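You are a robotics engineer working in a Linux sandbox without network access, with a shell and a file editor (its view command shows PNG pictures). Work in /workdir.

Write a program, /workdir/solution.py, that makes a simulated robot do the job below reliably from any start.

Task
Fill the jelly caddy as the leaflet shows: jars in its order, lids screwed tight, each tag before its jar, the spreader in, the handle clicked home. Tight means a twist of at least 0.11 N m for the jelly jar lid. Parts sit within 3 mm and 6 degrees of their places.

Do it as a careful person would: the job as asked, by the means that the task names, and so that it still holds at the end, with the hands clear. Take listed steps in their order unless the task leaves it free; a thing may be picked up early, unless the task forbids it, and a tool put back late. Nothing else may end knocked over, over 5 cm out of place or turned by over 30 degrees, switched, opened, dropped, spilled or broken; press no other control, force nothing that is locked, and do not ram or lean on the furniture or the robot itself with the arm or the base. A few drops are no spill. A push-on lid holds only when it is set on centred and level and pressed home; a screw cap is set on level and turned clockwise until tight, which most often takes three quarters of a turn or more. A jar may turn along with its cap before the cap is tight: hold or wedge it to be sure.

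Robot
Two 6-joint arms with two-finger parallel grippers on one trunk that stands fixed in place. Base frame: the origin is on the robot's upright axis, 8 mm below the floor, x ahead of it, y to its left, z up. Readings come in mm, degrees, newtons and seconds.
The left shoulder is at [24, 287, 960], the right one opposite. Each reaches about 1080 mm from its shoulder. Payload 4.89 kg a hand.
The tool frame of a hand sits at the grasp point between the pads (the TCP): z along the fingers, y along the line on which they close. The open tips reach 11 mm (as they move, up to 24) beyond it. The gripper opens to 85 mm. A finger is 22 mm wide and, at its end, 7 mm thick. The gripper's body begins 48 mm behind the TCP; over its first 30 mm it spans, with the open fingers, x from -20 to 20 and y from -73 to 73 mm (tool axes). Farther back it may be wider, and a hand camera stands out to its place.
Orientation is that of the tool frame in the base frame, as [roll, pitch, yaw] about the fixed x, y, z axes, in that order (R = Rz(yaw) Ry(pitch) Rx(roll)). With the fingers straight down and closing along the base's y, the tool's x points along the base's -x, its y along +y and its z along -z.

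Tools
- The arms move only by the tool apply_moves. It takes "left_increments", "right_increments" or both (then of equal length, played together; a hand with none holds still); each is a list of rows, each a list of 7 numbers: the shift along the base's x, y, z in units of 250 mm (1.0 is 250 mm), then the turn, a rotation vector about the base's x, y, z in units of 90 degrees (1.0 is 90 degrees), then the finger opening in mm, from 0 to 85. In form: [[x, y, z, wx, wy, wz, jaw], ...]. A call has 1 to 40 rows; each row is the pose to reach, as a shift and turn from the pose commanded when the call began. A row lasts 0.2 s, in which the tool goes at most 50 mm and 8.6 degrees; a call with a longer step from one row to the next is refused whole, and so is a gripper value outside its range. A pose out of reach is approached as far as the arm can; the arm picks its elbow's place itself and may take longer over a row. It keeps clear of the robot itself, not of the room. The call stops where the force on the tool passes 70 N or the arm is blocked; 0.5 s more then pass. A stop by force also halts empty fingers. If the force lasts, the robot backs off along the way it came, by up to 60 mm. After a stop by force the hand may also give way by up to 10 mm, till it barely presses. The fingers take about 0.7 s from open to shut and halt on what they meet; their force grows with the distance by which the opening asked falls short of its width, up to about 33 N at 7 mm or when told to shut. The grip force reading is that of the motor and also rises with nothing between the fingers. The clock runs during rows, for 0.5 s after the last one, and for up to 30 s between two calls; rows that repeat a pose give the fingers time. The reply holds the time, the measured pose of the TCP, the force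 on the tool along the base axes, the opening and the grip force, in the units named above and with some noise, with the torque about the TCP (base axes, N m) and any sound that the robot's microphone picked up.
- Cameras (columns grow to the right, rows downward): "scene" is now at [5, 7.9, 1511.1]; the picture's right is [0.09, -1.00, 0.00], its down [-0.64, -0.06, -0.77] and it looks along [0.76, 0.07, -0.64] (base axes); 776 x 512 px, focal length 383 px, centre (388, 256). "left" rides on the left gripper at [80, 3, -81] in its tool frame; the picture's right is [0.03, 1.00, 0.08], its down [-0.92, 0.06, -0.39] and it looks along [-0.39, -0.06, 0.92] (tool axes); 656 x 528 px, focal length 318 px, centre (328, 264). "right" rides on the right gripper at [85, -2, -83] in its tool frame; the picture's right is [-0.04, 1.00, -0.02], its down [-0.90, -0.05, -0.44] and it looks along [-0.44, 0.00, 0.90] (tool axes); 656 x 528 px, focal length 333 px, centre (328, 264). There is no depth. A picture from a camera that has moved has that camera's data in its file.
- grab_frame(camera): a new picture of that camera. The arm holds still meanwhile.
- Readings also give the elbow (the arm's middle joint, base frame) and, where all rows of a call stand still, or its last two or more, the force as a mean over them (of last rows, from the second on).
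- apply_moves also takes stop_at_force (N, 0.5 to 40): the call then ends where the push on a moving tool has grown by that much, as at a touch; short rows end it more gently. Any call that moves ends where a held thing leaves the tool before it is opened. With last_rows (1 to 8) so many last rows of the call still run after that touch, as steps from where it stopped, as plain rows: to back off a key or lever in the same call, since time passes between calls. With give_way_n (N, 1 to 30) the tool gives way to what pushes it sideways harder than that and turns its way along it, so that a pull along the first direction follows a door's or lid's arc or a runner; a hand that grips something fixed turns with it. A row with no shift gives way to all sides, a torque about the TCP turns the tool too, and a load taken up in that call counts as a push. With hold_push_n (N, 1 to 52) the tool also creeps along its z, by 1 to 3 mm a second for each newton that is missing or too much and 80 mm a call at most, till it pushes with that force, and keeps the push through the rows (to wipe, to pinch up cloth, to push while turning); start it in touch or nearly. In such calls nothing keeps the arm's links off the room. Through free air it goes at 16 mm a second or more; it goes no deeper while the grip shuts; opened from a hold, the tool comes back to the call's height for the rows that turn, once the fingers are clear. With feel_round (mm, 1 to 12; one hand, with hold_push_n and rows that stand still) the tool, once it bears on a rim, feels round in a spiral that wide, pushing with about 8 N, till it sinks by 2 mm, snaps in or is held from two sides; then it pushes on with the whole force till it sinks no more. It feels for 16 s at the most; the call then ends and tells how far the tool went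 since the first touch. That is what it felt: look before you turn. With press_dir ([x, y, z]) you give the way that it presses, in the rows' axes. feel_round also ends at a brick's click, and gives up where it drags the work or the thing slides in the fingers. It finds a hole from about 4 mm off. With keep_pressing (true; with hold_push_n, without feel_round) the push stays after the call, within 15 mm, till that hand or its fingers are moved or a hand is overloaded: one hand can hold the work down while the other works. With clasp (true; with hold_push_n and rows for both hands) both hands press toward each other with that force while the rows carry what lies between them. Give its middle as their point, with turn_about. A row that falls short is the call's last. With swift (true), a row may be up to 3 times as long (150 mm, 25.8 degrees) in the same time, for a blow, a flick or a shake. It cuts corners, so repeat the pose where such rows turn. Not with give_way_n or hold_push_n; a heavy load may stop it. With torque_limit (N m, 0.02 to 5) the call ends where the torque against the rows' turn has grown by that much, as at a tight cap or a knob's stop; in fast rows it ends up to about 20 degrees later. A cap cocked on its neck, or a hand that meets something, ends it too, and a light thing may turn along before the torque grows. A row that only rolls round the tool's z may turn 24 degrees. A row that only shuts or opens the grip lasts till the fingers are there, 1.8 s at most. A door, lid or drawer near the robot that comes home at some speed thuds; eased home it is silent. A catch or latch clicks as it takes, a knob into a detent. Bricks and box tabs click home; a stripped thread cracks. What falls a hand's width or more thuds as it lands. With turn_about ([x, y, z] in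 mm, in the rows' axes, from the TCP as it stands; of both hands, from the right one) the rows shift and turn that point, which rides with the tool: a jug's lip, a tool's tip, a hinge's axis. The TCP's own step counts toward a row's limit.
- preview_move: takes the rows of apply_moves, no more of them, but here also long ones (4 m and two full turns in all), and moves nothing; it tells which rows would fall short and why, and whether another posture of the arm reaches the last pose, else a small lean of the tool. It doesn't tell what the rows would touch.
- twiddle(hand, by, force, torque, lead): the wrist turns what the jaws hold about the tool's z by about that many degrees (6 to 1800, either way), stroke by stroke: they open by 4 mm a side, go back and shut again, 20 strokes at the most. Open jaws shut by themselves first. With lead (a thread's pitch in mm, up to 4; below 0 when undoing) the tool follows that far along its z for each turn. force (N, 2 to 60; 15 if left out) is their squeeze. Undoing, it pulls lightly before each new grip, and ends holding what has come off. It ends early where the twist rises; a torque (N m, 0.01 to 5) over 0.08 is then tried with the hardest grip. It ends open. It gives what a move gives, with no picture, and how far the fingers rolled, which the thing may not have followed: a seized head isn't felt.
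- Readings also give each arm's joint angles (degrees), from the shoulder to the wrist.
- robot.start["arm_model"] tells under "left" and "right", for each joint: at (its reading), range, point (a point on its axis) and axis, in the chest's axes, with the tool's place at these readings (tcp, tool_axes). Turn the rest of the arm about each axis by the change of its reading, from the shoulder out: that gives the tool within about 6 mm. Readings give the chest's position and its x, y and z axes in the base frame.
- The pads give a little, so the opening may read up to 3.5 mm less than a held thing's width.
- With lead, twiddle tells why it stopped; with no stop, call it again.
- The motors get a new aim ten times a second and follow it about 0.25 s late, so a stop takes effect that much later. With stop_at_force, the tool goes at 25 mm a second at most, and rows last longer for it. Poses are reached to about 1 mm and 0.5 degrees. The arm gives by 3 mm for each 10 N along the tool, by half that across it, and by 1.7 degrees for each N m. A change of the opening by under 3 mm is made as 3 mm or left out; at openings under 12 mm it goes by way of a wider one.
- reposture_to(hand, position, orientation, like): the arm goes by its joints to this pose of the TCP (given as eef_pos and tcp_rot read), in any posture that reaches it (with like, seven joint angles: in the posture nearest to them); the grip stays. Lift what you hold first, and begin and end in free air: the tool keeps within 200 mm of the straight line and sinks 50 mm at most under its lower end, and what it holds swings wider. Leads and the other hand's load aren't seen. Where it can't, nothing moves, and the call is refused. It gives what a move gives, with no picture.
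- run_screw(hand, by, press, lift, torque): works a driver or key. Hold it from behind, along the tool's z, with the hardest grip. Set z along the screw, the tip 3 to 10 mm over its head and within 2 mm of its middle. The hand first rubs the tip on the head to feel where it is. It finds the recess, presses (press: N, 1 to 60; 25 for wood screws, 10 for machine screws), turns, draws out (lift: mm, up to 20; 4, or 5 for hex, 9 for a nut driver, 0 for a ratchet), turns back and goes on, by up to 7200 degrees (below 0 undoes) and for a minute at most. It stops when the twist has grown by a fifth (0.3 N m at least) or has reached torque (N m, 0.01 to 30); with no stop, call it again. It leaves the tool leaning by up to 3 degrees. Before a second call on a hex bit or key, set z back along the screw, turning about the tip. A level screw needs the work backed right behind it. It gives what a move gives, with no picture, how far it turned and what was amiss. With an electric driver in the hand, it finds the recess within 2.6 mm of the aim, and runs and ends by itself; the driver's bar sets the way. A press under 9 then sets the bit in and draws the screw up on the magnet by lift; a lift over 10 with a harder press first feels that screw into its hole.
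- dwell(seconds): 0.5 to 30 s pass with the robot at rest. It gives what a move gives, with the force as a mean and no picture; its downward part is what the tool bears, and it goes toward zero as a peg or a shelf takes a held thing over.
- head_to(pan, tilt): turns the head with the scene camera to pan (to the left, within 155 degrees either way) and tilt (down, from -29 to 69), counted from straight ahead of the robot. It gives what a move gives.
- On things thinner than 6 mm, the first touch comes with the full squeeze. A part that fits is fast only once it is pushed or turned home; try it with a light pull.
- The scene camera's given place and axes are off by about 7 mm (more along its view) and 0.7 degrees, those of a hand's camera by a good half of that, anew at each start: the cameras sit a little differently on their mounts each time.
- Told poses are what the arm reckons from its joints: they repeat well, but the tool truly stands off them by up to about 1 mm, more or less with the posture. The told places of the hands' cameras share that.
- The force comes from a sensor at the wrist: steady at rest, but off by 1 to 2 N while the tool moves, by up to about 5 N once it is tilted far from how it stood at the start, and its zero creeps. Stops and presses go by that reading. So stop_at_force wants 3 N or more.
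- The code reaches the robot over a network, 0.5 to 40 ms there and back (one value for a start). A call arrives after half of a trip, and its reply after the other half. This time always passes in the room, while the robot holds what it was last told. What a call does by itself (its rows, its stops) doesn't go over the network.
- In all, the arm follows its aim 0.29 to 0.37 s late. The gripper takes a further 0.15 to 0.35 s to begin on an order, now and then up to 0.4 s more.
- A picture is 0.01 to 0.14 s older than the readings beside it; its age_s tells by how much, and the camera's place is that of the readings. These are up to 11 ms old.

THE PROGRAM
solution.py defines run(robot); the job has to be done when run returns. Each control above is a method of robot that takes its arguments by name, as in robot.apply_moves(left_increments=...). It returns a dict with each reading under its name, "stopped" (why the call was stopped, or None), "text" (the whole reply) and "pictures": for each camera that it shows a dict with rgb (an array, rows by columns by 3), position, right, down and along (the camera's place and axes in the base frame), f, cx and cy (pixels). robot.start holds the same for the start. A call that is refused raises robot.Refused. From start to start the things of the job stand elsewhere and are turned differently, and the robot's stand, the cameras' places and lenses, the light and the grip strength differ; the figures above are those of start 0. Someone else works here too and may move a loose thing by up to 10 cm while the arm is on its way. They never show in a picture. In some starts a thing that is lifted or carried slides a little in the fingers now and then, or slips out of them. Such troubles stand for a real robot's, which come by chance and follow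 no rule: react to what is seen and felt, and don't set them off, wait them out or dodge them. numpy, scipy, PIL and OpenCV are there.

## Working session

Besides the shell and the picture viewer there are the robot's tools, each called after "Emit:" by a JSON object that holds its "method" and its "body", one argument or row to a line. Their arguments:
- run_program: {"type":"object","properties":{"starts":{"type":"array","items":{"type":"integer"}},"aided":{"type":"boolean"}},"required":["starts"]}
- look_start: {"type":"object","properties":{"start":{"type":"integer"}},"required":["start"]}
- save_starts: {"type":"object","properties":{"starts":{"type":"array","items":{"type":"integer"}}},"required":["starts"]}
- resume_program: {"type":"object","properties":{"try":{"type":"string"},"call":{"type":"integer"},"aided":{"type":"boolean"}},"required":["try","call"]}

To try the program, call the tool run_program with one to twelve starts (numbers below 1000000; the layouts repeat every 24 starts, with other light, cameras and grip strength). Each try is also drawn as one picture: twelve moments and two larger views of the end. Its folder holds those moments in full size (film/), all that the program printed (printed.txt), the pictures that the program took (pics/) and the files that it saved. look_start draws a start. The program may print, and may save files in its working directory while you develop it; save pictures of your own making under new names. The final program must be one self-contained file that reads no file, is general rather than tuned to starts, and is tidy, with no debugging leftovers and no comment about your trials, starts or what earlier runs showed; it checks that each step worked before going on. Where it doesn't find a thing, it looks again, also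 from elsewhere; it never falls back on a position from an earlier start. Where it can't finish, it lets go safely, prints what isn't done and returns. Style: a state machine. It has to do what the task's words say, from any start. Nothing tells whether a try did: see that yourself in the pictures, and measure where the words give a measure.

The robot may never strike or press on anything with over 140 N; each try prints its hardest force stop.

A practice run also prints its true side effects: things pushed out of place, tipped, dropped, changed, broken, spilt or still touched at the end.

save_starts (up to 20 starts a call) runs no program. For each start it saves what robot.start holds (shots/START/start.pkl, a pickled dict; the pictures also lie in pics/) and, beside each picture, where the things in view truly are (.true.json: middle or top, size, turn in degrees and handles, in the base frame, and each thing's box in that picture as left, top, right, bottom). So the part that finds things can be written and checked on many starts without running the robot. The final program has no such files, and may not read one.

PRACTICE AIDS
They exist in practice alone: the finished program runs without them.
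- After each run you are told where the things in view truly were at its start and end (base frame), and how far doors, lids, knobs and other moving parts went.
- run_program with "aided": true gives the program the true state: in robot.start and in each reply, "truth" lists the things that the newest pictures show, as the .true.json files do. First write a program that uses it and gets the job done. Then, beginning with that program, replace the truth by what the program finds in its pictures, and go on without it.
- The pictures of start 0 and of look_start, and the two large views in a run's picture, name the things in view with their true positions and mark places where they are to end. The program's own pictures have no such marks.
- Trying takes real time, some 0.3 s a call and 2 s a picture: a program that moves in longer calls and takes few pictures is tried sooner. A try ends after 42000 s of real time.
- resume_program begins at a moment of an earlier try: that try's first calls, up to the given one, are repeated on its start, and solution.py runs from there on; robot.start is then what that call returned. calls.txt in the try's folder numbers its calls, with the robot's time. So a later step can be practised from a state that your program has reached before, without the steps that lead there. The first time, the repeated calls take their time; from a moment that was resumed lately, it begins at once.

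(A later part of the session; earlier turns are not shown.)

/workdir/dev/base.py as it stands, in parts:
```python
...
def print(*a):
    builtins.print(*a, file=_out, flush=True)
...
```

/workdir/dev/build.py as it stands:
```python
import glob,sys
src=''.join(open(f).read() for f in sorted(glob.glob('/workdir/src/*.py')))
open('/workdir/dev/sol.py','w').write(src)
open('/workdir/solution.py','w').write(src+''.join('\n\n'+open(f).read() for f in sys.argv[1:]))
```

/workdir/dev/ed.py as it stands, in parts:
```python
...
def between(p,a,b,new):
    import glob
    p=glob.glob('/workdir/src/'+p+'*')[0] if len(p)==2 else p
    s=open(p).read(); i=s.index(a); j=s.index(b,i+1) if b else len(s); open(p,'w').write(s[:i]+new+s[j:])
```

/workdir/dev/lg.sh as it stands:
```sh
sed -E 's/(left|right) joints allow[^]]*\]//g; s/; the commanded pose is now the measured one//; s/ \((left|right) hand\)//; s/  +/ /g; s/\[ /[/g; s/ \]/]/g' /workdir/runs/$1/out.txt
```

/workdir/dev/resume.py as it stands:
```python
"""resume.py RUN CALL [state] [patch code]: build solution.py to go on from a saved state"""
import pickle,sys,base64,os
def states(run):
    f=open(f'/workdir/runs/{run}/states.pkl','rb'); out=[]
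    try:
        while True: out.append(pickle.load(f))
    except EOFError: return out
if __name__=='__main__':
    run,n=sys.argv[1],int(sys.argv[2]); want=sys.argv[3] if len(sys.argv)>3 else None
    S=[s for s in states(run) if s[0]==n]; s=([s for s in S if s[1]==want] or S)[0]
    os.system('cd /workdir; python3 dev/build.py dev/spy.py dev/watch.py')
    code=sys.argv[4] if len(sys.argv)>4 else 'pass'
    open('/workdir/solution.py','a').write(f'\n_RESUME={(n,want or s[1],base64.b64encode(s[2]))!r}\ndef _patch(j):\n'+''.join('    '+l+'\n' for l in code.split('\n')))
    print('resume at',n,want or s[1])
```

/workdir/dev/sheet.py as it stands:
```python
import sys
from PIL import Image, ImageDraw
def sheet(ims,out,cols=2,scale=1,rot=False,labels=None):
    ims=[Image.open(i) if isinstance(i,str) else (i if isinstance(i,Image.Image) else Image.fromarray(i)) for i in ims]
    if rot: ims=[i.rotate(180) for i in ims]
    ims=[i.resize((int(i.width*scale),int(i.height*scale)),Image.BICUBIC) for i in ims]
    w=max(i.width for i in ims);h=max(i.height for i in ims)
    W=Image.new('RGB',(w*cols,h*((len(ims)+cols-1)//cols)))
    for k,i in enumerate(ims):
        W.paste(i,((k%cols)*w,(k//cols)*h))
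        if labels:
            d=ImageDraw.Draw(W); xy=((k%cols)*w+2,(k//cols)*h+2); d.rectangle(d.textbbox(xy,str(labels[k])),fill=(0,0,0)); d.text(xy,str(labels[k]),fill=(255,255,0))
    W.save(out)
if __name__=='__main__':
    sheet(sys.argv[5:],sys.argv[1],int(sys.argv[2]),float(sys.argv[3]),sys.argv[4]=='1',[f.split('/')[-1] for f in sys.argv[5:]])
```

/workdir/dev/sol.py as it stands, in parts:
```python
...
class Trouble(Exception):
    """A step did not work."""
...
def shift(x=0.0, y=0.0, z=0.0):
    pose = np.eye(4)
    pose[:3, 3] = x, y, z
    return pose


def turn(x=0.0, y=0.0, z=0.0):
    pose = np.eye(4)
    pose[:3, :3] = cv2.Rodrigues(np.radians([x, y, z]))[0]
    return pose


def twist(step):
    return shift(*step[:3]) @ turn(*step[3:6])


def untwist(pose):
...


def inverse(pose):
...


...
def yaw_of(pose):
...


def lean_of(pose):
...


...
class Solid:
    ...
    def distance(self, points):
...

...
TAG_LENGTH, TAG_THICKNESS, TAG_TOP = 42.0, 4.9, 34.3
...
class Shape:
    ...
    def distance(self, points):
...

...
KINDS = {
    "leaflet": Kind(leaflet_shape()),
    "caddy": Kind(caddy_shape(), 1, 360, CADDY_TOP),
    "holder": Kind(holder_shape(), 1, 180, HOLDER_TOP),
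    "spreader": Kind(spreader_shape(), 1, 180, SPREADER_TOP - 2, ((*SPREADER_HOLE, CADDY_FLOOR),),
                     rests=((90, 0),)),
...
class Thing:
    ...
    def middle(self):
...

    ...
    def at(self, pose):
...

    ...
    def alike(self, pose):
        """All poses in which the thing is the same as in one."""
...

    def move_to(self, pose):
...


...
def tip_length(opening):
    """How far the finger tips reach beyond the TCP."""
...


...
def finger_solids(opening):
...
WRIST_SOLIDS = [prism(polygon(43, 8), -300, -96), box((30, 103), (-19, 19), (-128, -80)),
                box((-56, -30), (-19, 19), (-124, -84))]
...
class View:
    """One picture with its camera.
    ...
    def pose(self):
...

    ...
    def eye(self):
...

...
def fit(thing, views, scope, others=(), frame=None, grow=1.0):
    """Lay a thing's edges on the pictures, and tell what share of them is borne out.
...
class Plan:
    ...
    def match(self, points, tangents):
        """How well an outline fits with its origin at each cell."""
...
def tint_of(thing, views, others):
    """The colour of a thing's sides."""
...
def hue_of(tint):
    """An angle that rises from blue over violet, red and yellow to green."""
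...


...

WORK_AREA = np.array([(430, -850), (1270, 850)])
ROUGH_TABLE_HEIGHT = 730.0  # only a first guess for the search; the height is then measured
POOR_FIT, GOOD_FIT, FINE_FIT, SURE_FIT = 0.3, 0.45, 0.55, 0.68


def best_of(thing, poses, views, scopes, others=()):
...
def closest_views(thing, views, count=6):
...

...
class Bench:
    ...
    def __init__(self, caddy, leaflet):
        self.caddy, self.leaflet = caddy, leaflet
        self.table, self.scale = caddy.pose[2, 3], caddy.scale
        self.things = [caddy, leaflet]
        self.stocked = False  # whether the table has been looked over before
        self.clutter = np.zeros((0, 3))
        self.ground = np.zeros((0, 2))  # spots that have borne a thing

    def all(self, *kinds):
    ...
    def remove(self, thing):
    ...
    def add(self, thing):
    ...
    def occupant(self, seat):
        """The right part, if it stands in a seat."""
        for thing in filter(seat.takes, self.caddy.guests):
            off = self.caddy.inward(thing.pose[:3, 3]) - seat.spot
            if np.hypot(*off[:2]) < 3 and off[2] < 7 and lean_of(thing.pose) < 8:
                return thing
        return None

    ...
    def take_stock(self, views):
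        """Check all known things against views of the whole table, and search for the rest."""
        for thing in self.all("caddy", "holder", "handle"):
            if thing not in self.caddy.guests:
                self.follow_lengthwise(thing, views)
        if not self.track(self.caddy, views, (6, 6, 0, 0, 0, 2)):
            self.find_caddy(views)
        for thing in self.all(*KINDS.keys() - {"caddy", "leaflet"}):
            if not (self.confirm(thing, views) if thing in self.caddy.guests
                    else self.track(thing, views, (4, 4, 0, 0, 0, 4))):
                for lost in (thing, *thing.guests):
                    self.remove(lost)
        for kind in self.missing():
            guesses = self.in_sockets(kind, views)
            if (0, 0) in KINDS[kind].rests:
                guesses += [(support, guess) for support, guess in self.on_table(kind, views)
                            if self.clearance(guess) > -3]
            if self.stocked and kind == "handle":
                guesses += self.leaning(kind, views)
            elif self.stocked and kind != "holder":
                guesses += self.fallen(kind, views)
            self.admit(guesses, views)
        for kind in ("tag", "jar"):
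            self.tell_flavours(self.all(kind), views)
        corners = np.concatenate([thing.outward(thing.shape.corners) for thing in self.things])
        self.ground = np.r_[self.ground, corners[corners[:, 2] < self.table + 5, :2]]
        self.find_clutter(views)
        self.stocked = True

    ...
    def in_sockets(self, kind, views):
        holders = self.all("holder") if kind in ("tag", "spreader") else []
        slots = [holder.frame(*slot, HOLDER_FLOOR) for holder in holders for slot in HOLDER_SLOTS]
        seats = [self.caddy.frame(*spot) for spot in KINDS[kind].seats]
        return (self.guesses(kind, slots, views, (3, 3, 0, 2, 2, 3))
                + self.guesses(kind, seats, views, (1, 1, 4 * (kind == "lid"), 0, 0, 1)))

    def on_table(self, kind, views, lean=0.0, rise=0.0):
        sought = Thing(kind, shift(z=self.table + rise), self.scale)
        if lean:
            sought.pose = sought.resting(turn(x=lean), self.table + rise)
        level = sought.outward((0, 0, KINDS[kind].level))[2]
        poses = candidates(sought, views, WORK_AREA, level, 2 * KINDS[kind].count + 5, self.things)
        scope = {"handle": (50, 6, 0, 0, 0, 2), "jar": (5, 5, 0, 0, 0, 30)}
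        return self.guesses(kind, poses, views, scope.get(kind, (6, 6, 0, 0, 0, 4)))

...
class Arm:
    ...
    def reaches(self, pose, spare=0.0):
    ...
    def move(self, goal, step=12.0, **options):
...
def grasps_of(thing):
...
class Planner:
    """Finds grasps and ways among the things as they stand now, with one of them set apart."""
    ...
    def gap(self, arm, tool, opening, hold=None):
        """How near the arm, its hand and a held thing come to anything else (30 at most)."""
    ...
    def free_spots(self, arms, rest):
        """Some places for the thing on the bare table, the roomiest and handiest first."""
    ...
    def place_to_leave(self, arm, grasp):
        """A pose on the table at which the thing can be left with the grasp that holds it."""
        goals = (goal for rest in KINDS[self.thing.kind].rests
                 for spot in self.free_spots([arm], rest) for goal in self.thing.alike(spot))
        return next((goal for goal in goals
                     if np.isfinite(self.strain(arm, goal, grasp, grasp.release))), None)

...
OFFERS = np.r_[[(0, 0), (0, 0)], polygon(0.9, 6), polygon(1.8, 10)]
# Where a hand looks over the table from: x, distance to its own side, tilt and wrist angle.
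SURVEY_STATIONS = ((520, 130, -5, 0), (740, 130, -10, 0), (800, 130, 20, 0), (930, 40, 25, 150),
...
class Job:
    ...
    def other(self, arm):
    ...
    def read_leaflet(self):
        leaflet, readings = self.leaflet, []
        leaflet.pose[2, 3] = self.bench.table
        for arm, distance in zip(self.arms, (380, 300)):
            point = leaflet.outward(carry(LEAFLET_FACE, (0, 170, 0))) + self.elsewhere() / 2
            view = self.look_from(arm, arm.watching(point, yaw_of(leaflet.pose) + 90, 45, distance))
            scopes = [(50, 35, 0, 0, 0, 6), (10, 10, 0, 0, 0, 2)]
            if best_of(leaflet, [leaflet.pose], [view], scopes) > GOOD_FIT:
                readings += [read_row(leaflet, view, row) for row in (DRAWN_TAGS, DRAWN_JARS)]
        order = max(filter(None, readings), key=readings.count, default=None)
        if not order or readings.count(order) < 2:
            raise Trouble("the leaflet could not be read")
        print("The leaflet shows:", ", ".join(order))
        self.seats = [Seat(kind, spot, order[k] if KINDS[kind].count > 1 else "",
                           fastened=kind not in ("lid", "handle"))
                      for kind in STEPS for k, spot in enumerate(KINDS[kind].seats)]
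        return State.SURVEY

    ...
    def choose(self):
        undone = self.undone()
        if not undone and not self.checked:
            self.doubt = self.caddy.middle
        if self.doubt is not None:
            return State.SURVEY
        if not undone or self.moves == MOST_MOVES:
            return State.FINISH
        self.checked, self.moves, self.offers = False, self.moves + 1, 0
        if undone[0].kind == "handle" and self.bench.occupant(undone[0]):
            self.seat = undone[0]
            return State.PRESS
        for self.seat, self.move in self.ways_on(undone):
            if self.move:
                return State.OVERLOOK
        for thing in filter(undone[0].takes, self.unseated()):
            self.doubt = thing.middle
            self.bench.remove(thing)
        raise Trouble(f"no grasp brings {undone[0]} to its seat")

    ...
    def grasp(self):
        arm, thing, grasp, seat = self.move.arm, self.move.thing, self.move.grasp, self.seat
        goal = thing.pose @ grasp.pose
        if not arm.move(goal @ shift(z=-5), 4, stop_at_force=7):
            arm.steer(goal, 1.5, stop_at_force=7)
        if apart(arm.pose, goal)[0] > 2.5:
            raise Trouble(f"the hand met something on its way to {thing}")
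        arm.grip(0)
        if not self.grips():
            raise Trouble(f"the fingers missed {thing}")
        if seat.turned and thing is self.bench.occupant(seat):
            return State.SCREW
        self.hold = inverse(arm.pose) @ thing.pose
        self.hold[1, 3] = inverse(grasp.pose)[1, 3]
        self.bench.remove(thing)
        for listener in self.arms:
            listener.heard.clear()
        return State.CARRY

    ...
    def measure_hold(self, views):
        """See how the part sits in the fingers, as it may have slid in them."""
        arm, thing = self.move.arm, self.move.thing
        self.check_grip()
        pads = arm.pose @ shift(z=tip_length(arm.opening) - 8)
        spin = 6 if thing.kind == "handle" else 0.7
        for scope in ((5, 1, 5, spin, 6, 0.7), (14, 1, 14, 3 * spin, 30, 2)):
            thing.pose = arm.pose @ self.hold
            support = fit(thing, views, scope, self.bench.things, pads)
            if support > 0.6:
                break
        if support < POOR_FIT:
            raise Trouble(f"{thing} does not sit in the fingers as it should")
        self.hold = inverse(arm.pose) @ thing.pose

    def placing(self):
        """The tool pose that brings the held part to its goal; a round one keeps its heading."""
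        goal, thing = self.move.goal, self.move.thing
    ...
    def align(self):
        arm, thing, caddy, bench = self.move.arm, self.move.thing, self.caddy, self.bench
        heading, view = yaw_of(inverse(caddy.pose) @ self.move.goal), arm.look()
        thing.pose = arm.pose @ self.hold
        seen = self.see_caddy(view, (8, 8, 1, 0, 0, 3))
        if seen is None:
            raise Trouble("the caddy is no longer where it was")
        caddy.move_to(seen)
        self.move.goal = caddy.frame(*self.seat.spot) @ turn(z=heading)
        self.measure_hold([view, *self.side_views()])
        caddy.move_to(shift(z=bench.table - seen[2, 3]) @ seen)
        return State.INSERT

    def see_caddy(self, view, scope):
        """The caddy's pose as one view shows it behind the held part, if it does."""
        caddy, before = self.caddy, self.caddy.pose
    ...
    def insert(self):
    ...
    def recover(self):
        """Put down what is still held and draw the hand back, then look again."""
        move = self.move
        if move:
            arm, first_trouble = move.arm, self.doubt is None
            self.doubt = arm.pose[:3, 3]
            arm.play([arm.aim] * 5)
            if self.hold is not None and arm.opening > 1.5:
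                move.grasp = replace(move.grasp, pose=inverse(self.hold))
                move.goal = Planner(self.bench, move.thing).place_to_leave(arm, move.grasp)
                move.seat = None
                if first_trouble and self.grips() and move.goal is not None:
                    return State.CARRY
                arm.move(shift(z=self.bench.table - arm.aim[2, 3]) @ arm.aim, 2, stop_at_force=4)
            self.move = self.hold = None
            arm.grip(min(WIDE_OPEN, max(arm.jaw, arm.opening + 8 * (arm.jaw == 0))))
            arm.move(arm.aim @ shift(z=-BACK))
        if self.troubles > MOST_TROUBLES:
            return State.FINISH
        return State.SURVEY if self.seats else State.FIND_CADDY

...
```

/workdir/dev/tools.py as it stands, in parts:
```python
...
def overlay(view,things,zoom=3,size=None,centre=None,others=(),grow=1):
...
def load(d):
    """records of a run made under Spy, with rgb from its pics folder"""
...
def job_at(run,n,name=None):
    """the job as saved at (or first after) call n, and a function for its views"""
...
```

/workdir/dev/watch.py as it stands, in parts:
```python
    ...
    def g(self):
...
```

```bash
cd /workdir && export OMP_NUM_THREADS=1 && bash dev/lg.sh 024_start15 | grep -E "^==|TROUBLE" | cut -c1-150; bash dev/lg.sh 024_start15 | grep -A32 "^== .* the lemon tag" | cut -c1-130 | tail -20 ; bash dev/lg.sh 024_start15 | grep -B9 "TROUBLE grasp" | cut -c1-130; cd dev; cat > x.py <<'E'
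from tools import *
st,R=load('024_start15'); last={}
for r in R:
    for t in r['truth'] or []:
        if t['name'] in('lemon tag','mint jelly jar','peach jelly jar','grape jelly jar'):
            p=np.r_[t['centre'],t['yaw']]
            if t['name'] not in last or np.abs(p-last[t['name']])[:3].max()>.8: print(r['n'],r['tag'],t['name'],p)
            last[t['name']]=p
E
python3 x.py
```

```text
== 68 the grape tag [782. -211. 752.] right tilt 0 w5 cost 2.9 -> the grape tag [829. -11. 736.] 2s
== 88 the cherry tag [746. -146. 752.] left tilt 0 w5 cost 3.1 -> the cherry tag [827. 56. 736.] 2s
== 109 the mint tag [737. -204. 752.] left tilt 10 w5 cost 4.5 -> the mint tag [817. 258. 736.] 2s
== 139 the peach tag [790. -153. 752.] left tilt 10 w5 cost 4.6 -> the peach tag [824. 124. 736.] 1s
== 159 the lemon tag [728. -263. 752.] left tilt 20 w44 cost 7.2 -> the lemon tag [821. 191. 736.] 1s
!! TROUBLE carry 169 Trouble('the left arm did not arrive: stopped in row 10: the held thing left the tool')
!! TROUBLE survey 230 Trouble('not all found: tag')
== 287 the peach jar [779. 430. 759.] left tilt 0 w46 cost 1.4 -> the peach jar [781. 123. 736.] 4s
== 307 the grape jar [659. 88. 759.] right tilt 0 w46 cost 1.5 -> the grape jar [787. -12. 736.] 5s
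== 328 the mint jar [781. 540. 759.] left tilt 0 w46 cost 1.5 -> the mint jar [775. 257. 736.] 3s
!! TROUBLE grasp 336 Trouble('the fingers missed the mint jar')
!! TROUBLE survey 397 Trouble('not all found: tag')
!! TROUBLE survey 454 Trouble('not all found: tag')
 169 l [815.5 190.4 807.1] r-10 w32.4 F [0. -0.6 -0.8] T [0.1 -0.06 0.01] stopped in row 10: the held thing left the tool
!! TROUBLE carry 169 Trouble('the left arm did not arrive: stopped in row 10: the held thing left the tool')
 RECOVER @169 t=463
 170 l [815.7 188.7 810.5] r-10 w0.0 F [0.7 -3.4 6.1] T [0.04 0.17 -0.01] 
 171 l [815.4 188.6 810.4] r-10 w7.9 F [0.9 -0.1 -0.5] T [0.03 0.08 -0.01] 
 172 l [793. 189.2 867.7] r-10 w7.9 F [0.4 -0.4 -0.8] T [0.09 0. 0.] 
 SURVEY @172 t=468
 173 l [430.1 700.3 1079.9] r54 w7.9 F [0.2 -0.1 -0.3] T [0.04 0.02 0.] 
 174 l [505.7 175.1 1002.3] r-13 w85.1 F [-0.4 0.4 0.7] T [-0.05 -0.05 0.] 
 176 l [725.7 175.1 1001.5] r-9 w85.1 F [-0.6 -0.1 0.] T [0. -0.08 -0.01] 
 178 l [786.4 174.9 1002.7] r-9 w85.1 F [-0.2 -0.5 -0.8] T [0.08 -0.08 0.01] 
 180 l [915.9 84.8 1002.4] r152 w85.1 F [0.4 -0.1 -0.9] T [0.04 -0.01 -0.01] 
 182 l [915.4 425.3 1002.5] r153 w85.1 F [0.6 -1.3 -1.2] T [0.19 -0.02 0.07] 
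 184 l [805.5 495.5 1001.9] r17 w85.1 F [0.5 -0.7 -0.2] T [0.13 0.04 0.03] 
 186 l [725.4 495.1 1002.2] r17 w85.1 F [-0.5 0.1 0.9] T [-0.01 -0.1 0.01] 
 188 l [505.7 495.2 1001.8] r26 w85.1 F [0.5 0.1 0.4] T [-0.02 0.07 0.] 
 190 l [801.3 284.6 937.3] r3 w85.1 F [0. 0.6 -0.3] T [-0.09 0.01 0.01] 
 192 l [801.3 285.8 936.9] r-122 w85.1 F [0.3 -0.3 -0.3] T [0.06 0.05 0.] 
 194 l [801. 285.6 936.9] r129 w85.1 F [-0.1 0. 0.3] T [0. -0.03 0.] 
 196 l [761.4 405.7 942.1] r95 w85.1 F [2.6 -0.5 0.1] T [0.06 0.36 -0.17] 
 329 r [429.5 -699.8 1079.8] r-54 w54.0 F [0.3 -0.6 -0.2] T [0.05 0.02 0.03] 
 330 l [745.2 397.3 1022.9] r10 w84.8 F [0.5 -0.1 0.1] T [0.03 0.07 0.] 
 APPROACH @331 t=880
 332 l [780.6 540.1 848.] r-10 w58.9 F [0.1 0.1 0.8] T [0.01 0.02 0.01] 
 fit the mint jar n=1 0.59 [-0.15 -0.41 0. 0. -0. -1.36]
 GRASP @333 t=883
 334 l [780.5 540.3 787.9] r-8 w58.9 F [0.2 0.3 0.] T [-0.02 0.04 0.01] 
 335 l [780.6 539.4 782.6] r-8 w58.9 F [0.1 -0.1 0.] T [0.02 0.01 0.] 
 336 l [780.4 539.6 782.8] r-8 w52.4 F [0.2 -0.7 0.4] T [0.1 0.06 0.] 
!! TROUBLE grasp 336 Trouble('the fingers missed the mint jar')
4 find_caddy grape jelly jar [659.  88. 759. 116.]
4 find_caddy peach jelly jar [779. 431. 759. 120.]
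4 find_caddy lemon tag [ 728. -263.  752.  -99.]
4 find_caddy mint jelly jar [ 781.  541.  759. -147.]
175 survey lemon tag [821. 191. 760. -87.]
297 align peach jelly jar [783. 123. 795.  92.]
299 align peach jelly jar [783. 123. 796.  92.]
307 let_go peach jelly jar [781. 122. 767.  92.]
318 align grape jelly jar [787. -12. 796.  93.]
328 let_go grape jelly jar [788. -12. 767.  93.]
342 survey mint jelly jar [ 781.  540.  759. -146.]
```

```bash
cd /workdir/dev && export OMP_NUM_THREADS=1 && cat > x.py <<'E'
from tools import *
def first(run):
    S=states(run); n=[s[0] for s in S if s[1]=='survey'][0]; e=[s[0] for s in S if s[1]=='choose'][0]
    J,views=job_at(run,e,'choose'); return J,views(n,e,['survey']),views
J,V,views=first('024_start15'); B=J.bench; ims=[]
for t in B.all('jar'):
    s=[fit(t.at(t.pose@turn(z=y)),closest_views(t,V),(2,2,0,0,0,2),[o for o in B.things if o is not t]) for y in range(0,60,10)]
    print(t,t.middle.round(),round(yaw_of(t.pose))%60,np.round(s,2))
t=[t for t in B.all('jar') if t.flavour=='mint'][0]; A=views(333,333)
print(np.round([fit(t.at(t.pose@turn(z=y)),A,(2,2,0,0,0,2)) for y in range(0,60,10)],2))
print([(t['name'],t['yaw']%60) for t in V[0].rec['truth']+V[3].rec['truth'] if t['name'].endswith('jar')])
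ims+=[overlay(v,[t],3,84) for v in closest_views(t,V)[:4]]+[overlay(A[0],[t],1.5,168)]
J,V,views=first('024_start16'); B=J.bench
for t in B.all('jar','tag'):
    c=tint_of(t,closest_views(t,V,8),B.things); print(t,t.middle.round(),hue_of(c).round(),np.linalg.norm(c).round(2))
t=min(B.all('jar'),key=lambda t:np.linalg.norm(t.middle[:2]-(481,501)))
ims+=[overlay(v,[t],3,84) for v in closest_views(t,V)[:5]]
for v in closest_views(t,V,8):
    c=tint_of(t,[v],B.things); print('  ',(v.eye-t.middle).round(),hue_of(c).round(),np.linalg.norm(c).round(2),v.grey)
J,views=job_at('024_start15',287,'choose'); V=views(230,287,['survey']); t=[t for t in J.bench.all('tag') if t.flavour=='lemon'][0]; print(t.middle,lean_of(t.pose))
ims+=[overlay(v,[t],3,84) for v in closest_views(t,V,14)[::3]]
sheet(ims,'/workdir/v/a.png',5)
E
python3 x.py
```

```text
the lemon jar [887. 468. 759.] 38 [0.78 0.77 0.51 0.47 0.51 0.77]
the peach jar [778. 431. 759.] 1 [0.76 0.76 0.54 0.49 0.6  0.76]
the grape jar [659.  88. 759.] 57 [0.68 0.66 0.52 0.53 0.54 0.67]
the cherry jar [679. 285. 759.] 20 [0.76 0.77 0.6  0.51 0.52 0.61]
the mint jar [781. 540. 759.] 59 [0.6  0.57 0.62 0.73 0.73 0.63]
[0.6  0.59 0.62 0.84 0.84 0.61]
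[('grape jelly jar', 56.0), ('cherry jelly jar', 25.0), ('peach jelly jar', 0.0), ('lemon jelly jar', 37.0), ('mint jelly jar', 33.0), ('grape jelly jar', 56.0), ('cherry jelly jar', 25.0), ('peach jelly jar', 0.0), ('lemon jelly jar', 37.0), ('mint jelly jar', 33.0)]
the mint tag [741. -20. 740.] 261.0 0.42
the grape tag [784. -56. 740.] 94.0 0.35
the peach tag [714. -52. 740.] 201.0 1.05
the cherry tag [757. -89. 740.] 167.0 0.82
the lemon tag [ 800. -125.  740.] 218.0 1.07
the grape jar [875. 418. 748.] 96.0 0.28
the mint jar [724. 595. 748.] 220.0 1.05
the peach jar [489. 592. 748.] 175.0 0.87
the cherry jar [481. 500. 748.] 135.0 0.0
the lemon jar [538. 261. 748.] 200.0 1.04
   [-25. -45. 329.] 135.0 0.0 [-0.02  0.12]
   [243. -46. 294.] 135.0 0.0 [-0.02  0.11]
   [202. -46. 334.] 135.0 0.0 [-0.02  0.13]
   [ -25. -366.  329.] 135.0 0.0 [-0.02  0.08]
   [ 223. -366.  294.] 135.0 0.0 [-0.02  0.09]
   [ 203. -365.  335.] 135.0 0.0 [-0.02  0.1 ]
   [468. -80. 341.] 135.0 0.0 [-0.02  0.08]
   [ -36. -625.  326.] 135.0 0.0 [ 0.03 -0.03]
[819.74 192.92 753.68] 9.347554324901996e-05
```

View /workdir/v/a.png

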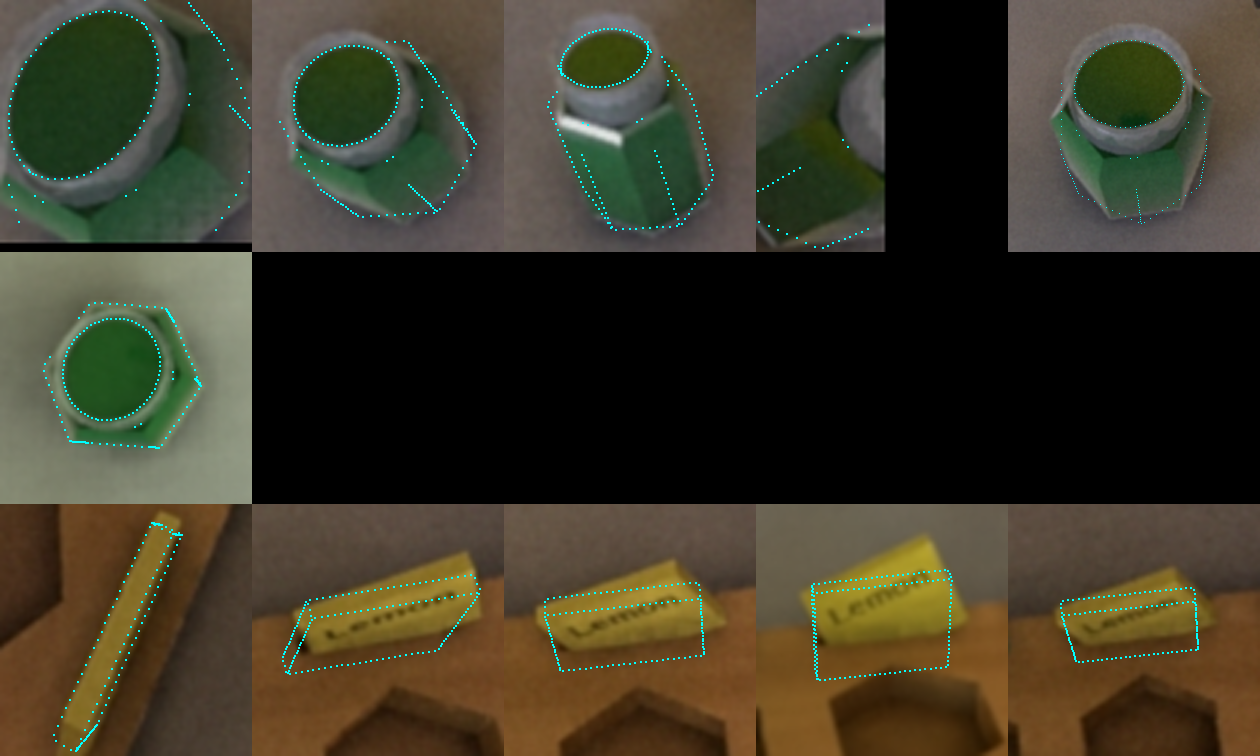

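```bash
cd /workdir && k=$(ls runs/023_start16/pics/*.png | sed 's/.*\///' | sort -n | grep -v ^000 | grep -n 401_right | cut -d: -f1); n=$(grep grab_frame runs/023_start16/calls.txt | sed -n ${k}p | cut -d' ' -f1); sed -n $((n-2)),$((n+18))p runs/023_start16/calls.txt | tr '\n' ';'; bash dev/lg.sh 024_start13 | grep -A75 "^== .* the lid .*grape lid" | grep -A24 INSERT | cut -c1-150
cat > solution.py <<'E'
def run(robot):
    s = robot.start
    print([(k, s[k]) for k in s if k.startswith("left_") and "joint" not in k and "elbow" not in k], s.get("stopped"))
    r = robot.grab_frame(camera="left")
    print([t for t in r["truth"] if "lid" in t["name"] and abs(t["centre"][1] - 110) < 40])
E
```

```text
354 980.2 s grab_frame;355 985.3 s apply_moves;356 985.4 s grab_frame;357 990.4 s apply_moves;358 992.9 s apply_moves;359 994.2 s apply_moves;360 995.6 s apply_moves;361 999.4 s apply_moves;362 1000.7 s apply_moves;363 1007.0 s apply_moves;364 1008.6 s apply_moves;365 1010.3 s apply_moves;366 1012.3 s apply_moves;367 1014.5 s apply_moves;368 1023.3 s apply_moves;369 1025.0 s apply_moves;370 1030.1 s apply_moves;371 1030.1 s grab_frame;372 1032.5 s apply_moves;373 1032.5 s grab_frame;374 1034.5 s apply_moves; INSERT @296 t=792
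 297 l [876.7 212.8 818.7] r37 w40.0 F [-0.1 -0.6 -0.3] T [0.11 -0.04 -0.02] 
 298 l [876.8 213. 815.4] r37 w40.0 F [-0.3 -0.7 -0.2] T [0.13 -0.06 -0.01] 
 299 l [876.6 212.1 813.] r37 w40.0 F [-0.4 -0.3 -0.4] T [0.07 -0.06 -0.02] 
 300 l [876.4 212.8 806.] r37 w40.0 F [-0.1 -0.3 1.1] T [0.07 -0.03 -0.03] stopped in row 16: the force on the tool changed by as much as was asked; t
 SCREW @300 t=800
 301 l [876.4 212.8 806.] r37 w49.3 F [-0.3 -0.5 0.5] T [0.09 -0.07 -0.03] 
 302 l [876.3 212.7 807.4] r-167 w49.3 F [-0.1 -0.5 -0.7] T [0.09 -0.02 -0.04] 
 303 l [876.3 212.7 807.4] r-167 w40.0 F [-0.2 -0.4 -0.4] T [0.1 -0.05 -0.03] 
 304 l [876.3 212.9 806.6] r-83 w40.0 F [-1. -0.6 0.2] T [0.11 -0.04 -0.03] stopped in row 13: the torque grew by the amount asked
 TIGHTEN @304 t=814
 305 l [876.3 212.9 806.6] r-81 w40.0 F [-0.3 -0.8 -0.4] T [0.12 -0.05 -0.02] 
 306 l [876.2 212.9 806.6] r-78 w40.0 F [-0.3 -0.2 0.] T [0.05 -0.04 -0.01] 
 307 l [876.3 212.9 806.5] r-76 w40.0 F [-0.3 -0.2 -0.2] T [0.06 -0.07 0.01] 
 308 l [876.3 212.9 806.5] r-73 w40.0 F [-0.1 -0.2 -0.2] T [0.03 -0.05 0.] 
 309 l [876.3 212.9 806.5] r-71 w40.0 F [-0.3 -0.4 -0.2] T [0.06 -0.05 0.] 
 310 l [876.3 212.9 806.5] r-68 w40.0 F [-0.3 -0.7 -0.1] T [0.09 -0.06 0.01] 
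 311 l [876.3 212.9 806.4] r-66 w40.0 F [0.1 -0.2 -0.4] T [0.03 -0.01 -0.01] 
 312 l [876.3 212.9 806.4] r-63 w40.0 F [-0.5 -0.2 -0.2] T [0.04 -0.1 0.] 
 313 l [876.3 212.9 806.4] r-61 w40.0 F [-0.1 -0.2 -0.3] T [0.04 -0.05 -0.01] 
 314 l [876.3 212.9 806.4] r-58 w40.0 F [0. -0.5 0.1] T [0.07 -0.04 -0.01] 
 315 l [876.3 212.9 806.3] r-56 w40.0 F [-0.2 -0.1 0.1] T [0.03 -0.06 0.] 
 316 l [876.3 212.9 806.3] r-53 w40.0 F [-0.2 -0.4 -0.1] T [0.05 -0.03 0.] 
 317 l [876.3 212.9 806.3] r-51 w40.0 F [-0.4 -0.4 0.1] T [0.07 -0.07 -0.01] 
 318 l [876.3 212.9 806.3] r-48 w40.0 F [-0.1 -0.2 -0.2] T [0.04 -0.05 -0.01] 
```

Emit:
{"method": "resume_program", "body": {
  "try": "023_start16",
  "call": 362,
  "aided": true
}}

```text
start 16: the program ran to its end; ended at 1001 s after 1 calls; force stops 0; side effects: the hand isn't clear of jc lemon; picture: runs/025_start16/film.png
truly, at the start (base frame, mm): jelly caddy middle [710.0, 229.0, 728.0], turned -86.0 degrees; grape jelly jar middle [876.0, 419.0, 748.0], turned 33.0 degrees; grape tag middle [785.0, -56.0, 741.0], turned -40.0 degrees; cherry jelly jar middle [489.0, 593.0, 748.0], turned 39.0 degrees; cherry tag middle [758.0, -88.0, 741.0], turned -40.0 degrees; peach jelly jar middle [539.0, 262.0, 748.0], turned -33.0 degrees; peach tag middle [715.0, -52.0, 741.0], turned 140.0 degrees; lemon jelly jar middle [725.0, 596.0, 748.0], turned 86.0 degrees; lemon tag middle [802.0, -124.0, 741.0], turned 140.0 degrees; mint jelly jar middle [481.0, 501.0, 748.0], turned -62.0 degrees; mint tag middle [742.0, -19.0, 741.0], turned 140.0 degrees; wooden spreader middle [829.0, -92.0, 767.0], turned 140.0 degrees; jelly jar lid middle [564.0, 192.0, 724.0], turned -23.0 degrees; jelly jar lid middle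 [584.0, 47.0, 724.0], turned 107.0 degrees; jelly jar lid middle [907.0, 172.0, 724.0], turned -13.0 degrees; jelly jar lid middle [606.0, 664.0, 724.0], turned 111.0 degrees
truly, at the end (base frame, mm): jelly caddy middle [710.0, 229.0, 728.0], turned -87.0 degrees; cherry jelly jar middle [713.0, 229.0, 756.0], turned -87.0 degrees; cherry tag middle [669.0, 291.0, 743.0], turned -87.0 degrees; peach jelly jar middle [717.0, 166.0, 756.0], turned -89.0 degrees; peach tag middle [673.0, 227.0, 743.0], turned -87.0 degrees; lemon jelly jar middle [721.0, 102.0, 756.0], turned 34.0 degrees; lemon tag middle [676.0, 163.0, 743.0], turned 93.0 degrees; mint jelly jar middle [709.0, 293.0, 756.0], turned -89.0 degrees; mint tag middle [680.0, 99.0, 743.0], turned -87.0 degrees; wooden spreader middle [829.0, -92.0, 767.0], turned 140.0 degrees; jelly jar lid middle [717.0, 166.0, 783.0], turned 132.0 degrees; jelly jar lid middle [907.0, 172.0, 724.0], turned -13.0 degrees; jelly jar lid middle [688.0, 132.0, 758.0], turned 81.0 degrees; jelly jar lid middle [795.0, 710.0, 724.0], turned -118.0 degrees; caddy handle middle [824.0, 304.0, 782.0], turned -86.0 degrees; tag holder middle [772.0, -72.0, 726.0], turned -40.0 degrees
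[('left_eef_pos', [718.1, 102.5, 796.0]), ('left_tcp_rot', [179.8, -25.0, 133.8]), ('left_wrist_force', [-1.5, 1.1, 0.3]), ('left_mean force', [-1.59, 1.04, 0.85]), ('left_torque', [-0.17, -0.22, -0.01]), ('left_gripper_width', 48.8), ('left_grip_force', 0.0)] None
[{'name': 'jelly jar lid', 'centre': [688.0, 132.0, 758.0], 'size': [41.0, 41.0, 11.0], 'yaw': 81.0, 'tilt': 132, 'foot_top_z': [735.0, 781.0]}]
```

```bash
cd /workdir/dev && export OMP_NUM_THREADS=1 && cat >> tools.py <<'E'
def plain_view(run,name,arm,opening,beside=()):
    """a view from a run made without Spy; arm from a dev run of the same start"""
    import json
    p=json.load(open(f'/workdir/runs/{run}/pics/{name}.json')); p['rgb']=np.array(Image.open(f'/workdir/runs/{run}/pics/{name}.png').convert('RGB'))
    v=View(p,arm.mount); v.tool=v.told@inverse(arm.camera); v.hands=[(v.tool,finger_solids(opening)),*beside]; return v
E
cat > x.py <<'E'
from tools import *
J,_=job_at('024_start16',0,'choose'); R,L=J.arms; sc=J.bench.scale
a=plain_view('023_start16','399_left',L,41); b=plain_view('023_start16','401_right',R,85,[(a.tool,finger_solids(41)+WRIST_SOLIDS)])
t=Thing('lid',np.eye(4),sc); g=grasps_of(t)[0]; pads=a.tool@shift(z=tip_length(41)-8); ims=[]
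for scope in ((.1,.1,.1,0,0,0),(5,1,5,.7,6,.7),(14,1,14,2.1,30,2)):
    t.pose=a.tool@inverse(g.pose); p0=t.pose; s=fit(t,[a,b],scope,[],pads); print(s,untwist(inverse(pads)@t.pose@inverse(p0)@pads),[round(fit(t.at(t.pose),[v],(.1,.1,0,0,0,0)),2) for v in (a,b)])
    ims+=[overlay(a,[t],2,(200,150)),overlay(b,[t],5,(80,60))]
sheet(ims[::2]+ims[1::2],'/workdir/v/a.png',3)
E
python3 x.py; cd ..; cat runs/0{12,14,15,19,22,24}_*/out.txt | grep "fit the lid n=2" | awk '{print int($5*20)/20}' | sort | uniq -c | tr '\n' ';'
```

```text
0.16345499985083775 [0.   0.01 0.   0.   0.   0.  ] [0.12, 0.22]
0.33733761920652083 [-0.95 -0.31 -5.1   0.02  1.85 -0.  ] [0.35, 0.29]
0.46381193136830834 [ -0.91   0.2  -16.82  -0.77 -11.27  -0.15] [0.58, 0.23]
      1 0.6;      9 0.65;     44 0.7;     86 0.75;     28 0.8;      1 0.85;
```

View /workdir/v/a.png

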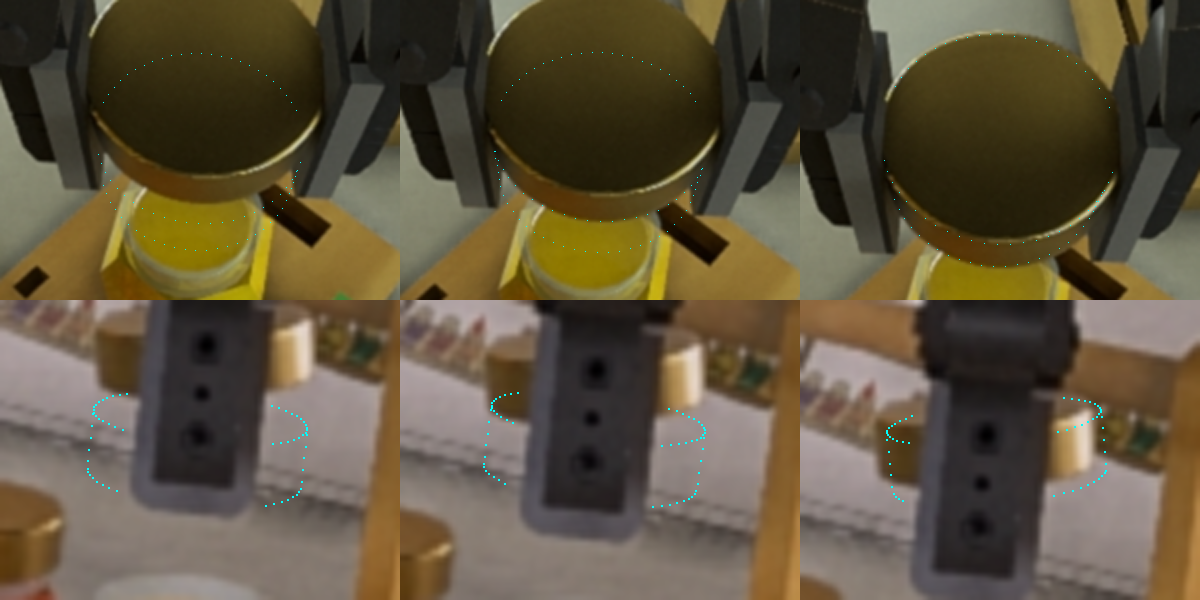

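```bash
cd /workdir/dev && export OMP_NUM_THREADS=1 && cat > slides.py <<'E'
import glob,re,numpy as np,collections,sys
S=collections.defaultdict(list)
for f in sorted(glob.glob('../runs/*/out.txt')):
    if f.split('/')[2]<(sys.argv[1] if sys.argv[1:] else '012'): continue
    st=''
    for l in open(f):
        m=re.match(r'  ([A-Z_]+) @(\d+)',l)
        if m: st,n=m.groups()
        m=re.match(r'\s+fit the (.*) n=(\d) (\S+) \[(.*)\]',l)
        if m and st in('ALIGN','SET_DOWN') and 'caddy' not in m[1]:
            v=np.array(m[4].split(),float); S[m[1].split()[-1],m[2]].append(float(m[3]))
            if np.linalg.norm(v[:3])>3.5 or np.linalg.norm(v[3:])>4.5 or float(m[3])<.56: print(f.split('/')[2],st,n,m[1],m[2],m[3],v.round(1))
for k,v in sorted(S.items()): print(k,len(v),np.percentile(v,[0,3,50]).round(2))
E
python3 slides.py | sed 's/  */ /g'
```

```text
012_start26 ALIGN 263 lemon jar 2 0.69 [ 0.8 0.8 -5. 0.2 -0.8 0.2]
012_start27 ALIGN 267 grape jar 2 0.77 [-0.1 1.1 3.5 0.5 0. 0.1]
012_start27 ALIGN 294 grape jar 2 0.75 [-0.1 -0.3 -3.6 -0.6 0.1 0.1]
012_start31 SET_DOWN 260 grape jar 1 0.67 [-4. -0.6 4.9 0.2 2.9 1.7]
012_start31 ALIGN 544 handle 2 0.79 [ 3.7 -1.3 0.3 -0.3 0.1 -0. ]
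012_start32 ALIGN 331 peach jar 2 0.68 [-0. -0.3 -5.4 0.5 -0.6 -0.1]
012_start32 ALIGN 658 handle 2 0.82 [-0.8 7.5 -0.6 3.8 0.1 -0. ]
012_start34 ALIGN 240 grape jar 2 0.57 [ 1.2 0.3 -4.4 1.3 -2.9 0. ]
012_start34 ALIGN 240 grape jar 2 0.69 [ 0.4 -0.2 -7.2 -0.4 0.1 -0.1]
012_start35 ALIGN 145 mint tag 2 0.82 [ 5.4 0.1 0.3 0.2 -8.5 0.2]
012_start35 SET_DOWN 538 handle 1 0.81 [-0.4 6.2 -7.7 3.4 -0.4 0.3]
013_start48 SET_DOWN 806 cherry jar 1 0.61 [-0.1 0.2 -5.8 -0.4 0.4 0.2]
013_start48 SET_DOWN 914 peach jar 1 0.55 [ 0.2 -1.3 -1.6 -1. -1.4 1.1]
013_start48 SET_DOWN 1433 spreader 1 0.79 [-0.5 -3.3 -2. -1. 0.7 0.5]
013_start50 ALIGN 659 lemon jar 2 0.63 [-0.1 -0.1 -4.3 0.2 0.1 -0.6]
013_start50 ALIGN 667 lemon jar 2 0.40 [-0.8 1.4 -3.7 2.9 -2.5 -0. ]
013_start50 ALIGN 667 lemon jar 2 0.49 [-0.9 2.1 -5.8 3.9 0.5 -0.3]
013_start58 SET_DOWN 386 mint tag 1 0.83 [ 0.2 3.6 -0.6 1. 0. -0.1]
013_start59 ALIGN 240 peach jar 2 0.54 [ 0.3 -0.3 0.3 -0.2 -0.3 -0.5]
013_start59 ALIGN 240 peach jar 2 0.54 [ 0.3 -0.4 0.3 -0.2 -0.3 -0.6]
014_start33 ALIGN 497 lid 2 0.74 [-0.2 0.5 3.5 0.4 1.8 0. ]
014_start49 ALIGN 159 mint tag 2 0.88 [ 0.2 0.5 -4.5 0.4 -0. -0.2]
014_start49 ALIGN 539 handle 2 0.80 [ 0.2 8.7 -3. 4.1 -0. -0.1]
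014_start55 SET_DOWN 356 grape jar 1 0.44 [ 1.4 -1.9 0.6 -1. -0.3 0.2]
014_start55 SET_DOWN 356 grape jar 1 0.62 [-1.1 -1.3 1.3 -0.6 1.5 6. ]
015_start73 SET_DOWN 82 peach tag 1 0.77 [ 5.2 -0.2 -5. 0. -0.2 0. ]
015_start73 ALIGN 217 lemon tag 2 0.85 [ 0.1 0.2 -8.1 -0.2 0.6 -0.6]
015_start74 SET_DOWN 233 lemon tag 1 0.78 [-3.9 -0.1 0.4 0.2 -0.8 0.2]
015_start76 ALIGN 592 lid 2 0.80 [-1.6 -0.2 4.3 0.3 1.4 -0. ]
015_start76 ALIGN 650 handle 2 0.78 [-3.6 -8.6 -1.2 -4.2 1.6 -0.2]
015_start77 ALIGN 504 lid 2 0.76 [-0.1 -0.2 5.8 -0.1 -1.1 -0. ]
015_start79 SET_DOWN 543 grape jar 1 0.68 [-2.5 -1.9 2.5 -1.2 0.9 1.9]
015_start79 ALIGN 648 lid 2 0.77 [-0.5 -0.1 5.4 -0.3 -0.8 -0. ]
019_start83 ALIGN 273 cherry jar 2 0.67 [ 0.8 -0.2 -3.8 0.1 -0.2 0.1]
019_start83 ALIGN 346 grape jar 2 0.70 [ 0.2 -0.5 -5.7 0.9 -0.1 -0.1]
019_start83 SET_DOWN 550 lid 1 0.81 [-0.4 -0. -1.8 -3. 3.4 -0. ]
022_start99 ALIGN 432 lid 2 0.69 [ 0.2 0. 4.7 0. 1.1 -0. ]
('handle', '1') 9 [0.68 0.7 0.8 ]
('handle', '2') 33 [0.73 0.73 0.81]
('jar', '1') 11 [0.44 0.47 0.68]
('jar', '2') 206 [0.4 0.56 0.7 ]
('lid', '1') 33 [0.68 0.69 0.8 ]
('lid', '2') 180 [0.64 0.68 0.77]
('spreader', '1') 18 [0.73 0.73 0.74]
('spreader', '2') 32 [0.72 0.75 0.84]
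('tag', '1') 15 [0.61 0.68 0.85]
('tag', '2') 254 [0.58 0.73 0.82]
```

```bash
cd /workdir && export OMP_NUM_THREADS=1 && cat > /tmp/e.py <<'E'
import sys; sys.path.insert(0,'dev'); from ed import *
# jar headings, askew tags, seat tolerance
sub('45','WORK_AREA = np.array([(430, -850), (1270, 850)])','WORK_AREA = np.array([(350, -850), (1270, 850)])')
sub('45','''        scope = {"handle": (50, 6, 0, 0, 0, 2), "jar": (5, 5, 0, 0, 0, 30)}
''','''        if kind == "jar":
            poses = [pose @ turn(z=yaw) for pose, yaw in product(poses, range(0, 60, 15))]
        scope = {"handle": (50, 6, 0, 0, 0, 2), "jar": (5, 5, 0, 0, 0, 10)}
''')
sub('45','''            if np.hypot(*off[:2]) < 3 and off[2] < 7 and lean_of(thing.pose) < 8:
''','''            rise, lean = (7, 8) if seat.kind in FASTENERS else (2.5, 5)
            if np.hypot(*off[:2]) < 3 and off[2] < rise and lean_of(thing.pose) < lean:
''')
sub('45','''POOR_FIT, GOOD_FIT, FINE_FIT, SURE_FIT = 0.3, 0.45, 0.55, 0.68
''','''POOR_FIT, GOOD_FIT, FINE_FIT, SURE_FIT = 0.3, 0.45, 0.55, 0.68
FASTENERS = ("lid", "handle")  # parts that are screwed or pressed home once they are set in
''')
sub('70','kind not in ("lid", "handle")','kind not in FASTENERS')
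between('45','''        return (self.guesses(kind, slots, views''','''    def on_table(''','''        guesses = (self.guesses(kind, slots, views, (3, 3, 0, 2, 2, 3))
                   + self.guesses(kind, seats, views, (1, 1, 4 * (kind == "lid"), 0, 0, 1)))
        if self.stocked and kind == "tag":
            guesses += self.jammed(slots + seats, views)
        return guesses

    def jammed(self, slots, views):
        """Guesses of a tag that has dropped askew into one of some slots."""
        guesses = []
        for slot, roll in product(slots, range(-90, 90, 18)):
            middle = slot @ shift(z=TAG_TOP / 2 + 6)
            tag = Thing("tag", middle @ turn(y=roll) @ shift(z=-TAG_TOP / 2), self.scale)
            if all(other.distance(tag.middle[None])[0] > 0 for other in self.all("tag")):
                support = fit(tag, closest_views(tag, views), (6, 1, 7, 2, 10, 1), self.things, middle)
                guesses.append((support - 0.06, tag))
        return guesses

''')
# suspects
sub('45','''        self.clutter = np.zeros((0, 3))
''','''        self.suspects = []  # things that the next look over the table is to find afresh
        self.clutter = np.zeros((0, 3))
''')
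sub('45','''        for thing in self.all("caddy", "holder", "handle"):
            if thing not in self.caddy.guests:
''','''        while self.suspects:
            self.remove(self.suspects.pop())
        for thing in self.all("caddy", "holder", "handle"):
            if thing not in self.caddy.guests:
''')
sub('70','''            self.doubt = thing.middle
            self.bench.remove(thing)
''','''            self.doubt = thing.middle
            self.bench.suspects.append(thing)
''')
sub('70','''            self.move = self.hold = None
''','''            if move.thing is not self.caddy:
                self.bench.suspects.append(move.thing)
            self.move = self.hold = None
''')
# the hold
between('70','''        pads = arm.pose @ shift(z=tip_length''','''        self.hold = inverse(arm.pose) @ thing.pose

    def placing''','''        pads = arm.pose @ shift(z=tip_length(arm.opening) - 8)
        scope, outcomes = (6, 1, 6, 8 if thing.kind == "handle" else 0.7, 8, 0.7), []
        for slide in SLIDES:
            frame = pads @ twist(slide)
            thing.pose = frame @ inverse(pads) @ arm.pose @ self.hold
            support = fit(thing, views, scope, self.bench.things, frame)
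            outcomes.append((support - np.linalg.norm(slide) / 400, thing.pose))
            if support > SURE_FIT:
                break
        support, thing.pose = max(outcomes, key=lambda outcome: outcome[0])
        if support < GOOD_FIT:
            raise Trouble(f"{thing} does not sit in the fingers as it should")
''')
sub('70','''# Where a hand looks over''','''# Ways in which a part may have slid and turned between the pads, the least first.
SLIDES = sorted(product((-10, 0, 10), [0], range(-27, 19, 9), [0], (-28, -14, 0, 14, 28), [0]),
                key=np.linalg.norm)
# Where a hand looks over''')
sub('70','''        caddy.move_to(shift(z=bench.table - seen[2, 3]) @ seen)
''','''        caddy.move_to(shift(z=bench.table - seen[2, 3]) @ seen)
        if (Planner(bench, thing).gap(arm, self.placing(), self.move.grasp.release) < -1
                or not arm.reaches(self.placing(), -2)):
            raise Trouble(f"{thing} has slid too far in the fingers")
''')
between('60','''        """A pose on the table at which the thing can be left''','''        return next((goal''','''        """A pose on or just over the table at which the hand can let go of the thing."""
        spots = [spot for rest in KINDS[self.thing.kind].rests
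                 for spot in self.free_spots([arm], rest)]
        goals = (shift(z=rise) @ goal for rise, spot in product((0, 7, 14, 21), spots)
                 for goal in self.thing.alike(spot))
''')
E
python3 /tmp/e.py && python3 dev/build.py && cd dev && cat > x.py <<'E'
from tools import *
seen=set(); H={}
for f in sorted(glob.glob('../runs/0[12][2459]*/states.pkl')):
    run=f.split('/')[2]; S=[s for s in states(run) if s[1]=='choose']
    if not S or S[0][0]>150 or int(run.split('start')[1])%24 in seen: continue
    seen.add(int(run.split('start')[1])%24)
    J=pickle.loads(zlib.decompress(S[0][2])); B=J.bench; P=np.array([t.middle[:2] for t in B.things if t.kind!='leaflet'])
    print(run,B.caddy.middle[:2].round(),round(yaw_of(B.caddy.pose)),'leaflet',B.leaflet.pose[:2,3].round(),(B.leaflet.pose-B.caddy.pose)[:2,3].round(),round(yaw_of(B.leaflet.pose)),P.min(0).round(),P.max(0).round())
E
python3 x.py
```

```text
012_start24 [822.   5.] -91 leaflet [1104.   36.] [283.  31.] -85 [ 667. -429.] [1008.  487.]
012_start25 [669.  60.] -81 leaflet [1059.  -44.] [ 390. -104.] -82 [ 669. -378.] [981. 508.]
012_start26 [805. 126.] -81 leaflet [1049.  117.] [244.  -9.] -80 [ 563. -341.] [1006.  550.]
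012_start27 [ 743. -144.] -93 leaflet [1093. -133.] [350.  11.] -100 [ 680. -634.] [1030.  279.]
012_start31 [ 827. -114.] -94 leaflet [1046. -211.] [219. -97.] -80 [ 653. -572.] [1105.  328.]
012_start32 [767.  22.] 95 leaflet [1057.   74.] [290.  51.] -86 [ 604. -358.] [970. 539.]
012_start34 [668. -29.] 120 leaflet [971.  30.] [303.  59.] -86 [ 538. -468.] [884. 402.]
012_start35 [846. -82.] -97 leaflet [1058.   24.] [211. 106.] -90 [ 625. -442.] [1019.  370.]
014_start29 [816. -28.] -92 leaflet [1082.  -24.] [266.   3.] -89 [ 657. -428.] [1018.  421.]
014_start30 [700.   5.] -92 leaflet [984. -30.] [284. -35.] -96 [ 519. -433.] [911. 439.]
014_start33 [ 659. -201.] -120 leaflet [ 966. -320.] [ 307. -119.] -100 [ 550. -590.] [929. 307.]
015_start76 [777.  -8.] 82 leaflet [1079.    8.] [302.  16.] -87 [ 659. -430.] [980. 388.]
024_start13 [889.  87.] -83 leaflet [1098.   80.] [209.  -6.] -88 [ 710. -320.] [1041.  562.]
024_start15 [784. 121.] 93 leaflet [1069.   44.] [286. -77.] -94 [ 653. -324.] [980. 540.]
024_start16 [709. 228.] -86 leaflet [948. 357.] [239. 129.] -76 [ 481. -125.] [905. 708.]
```

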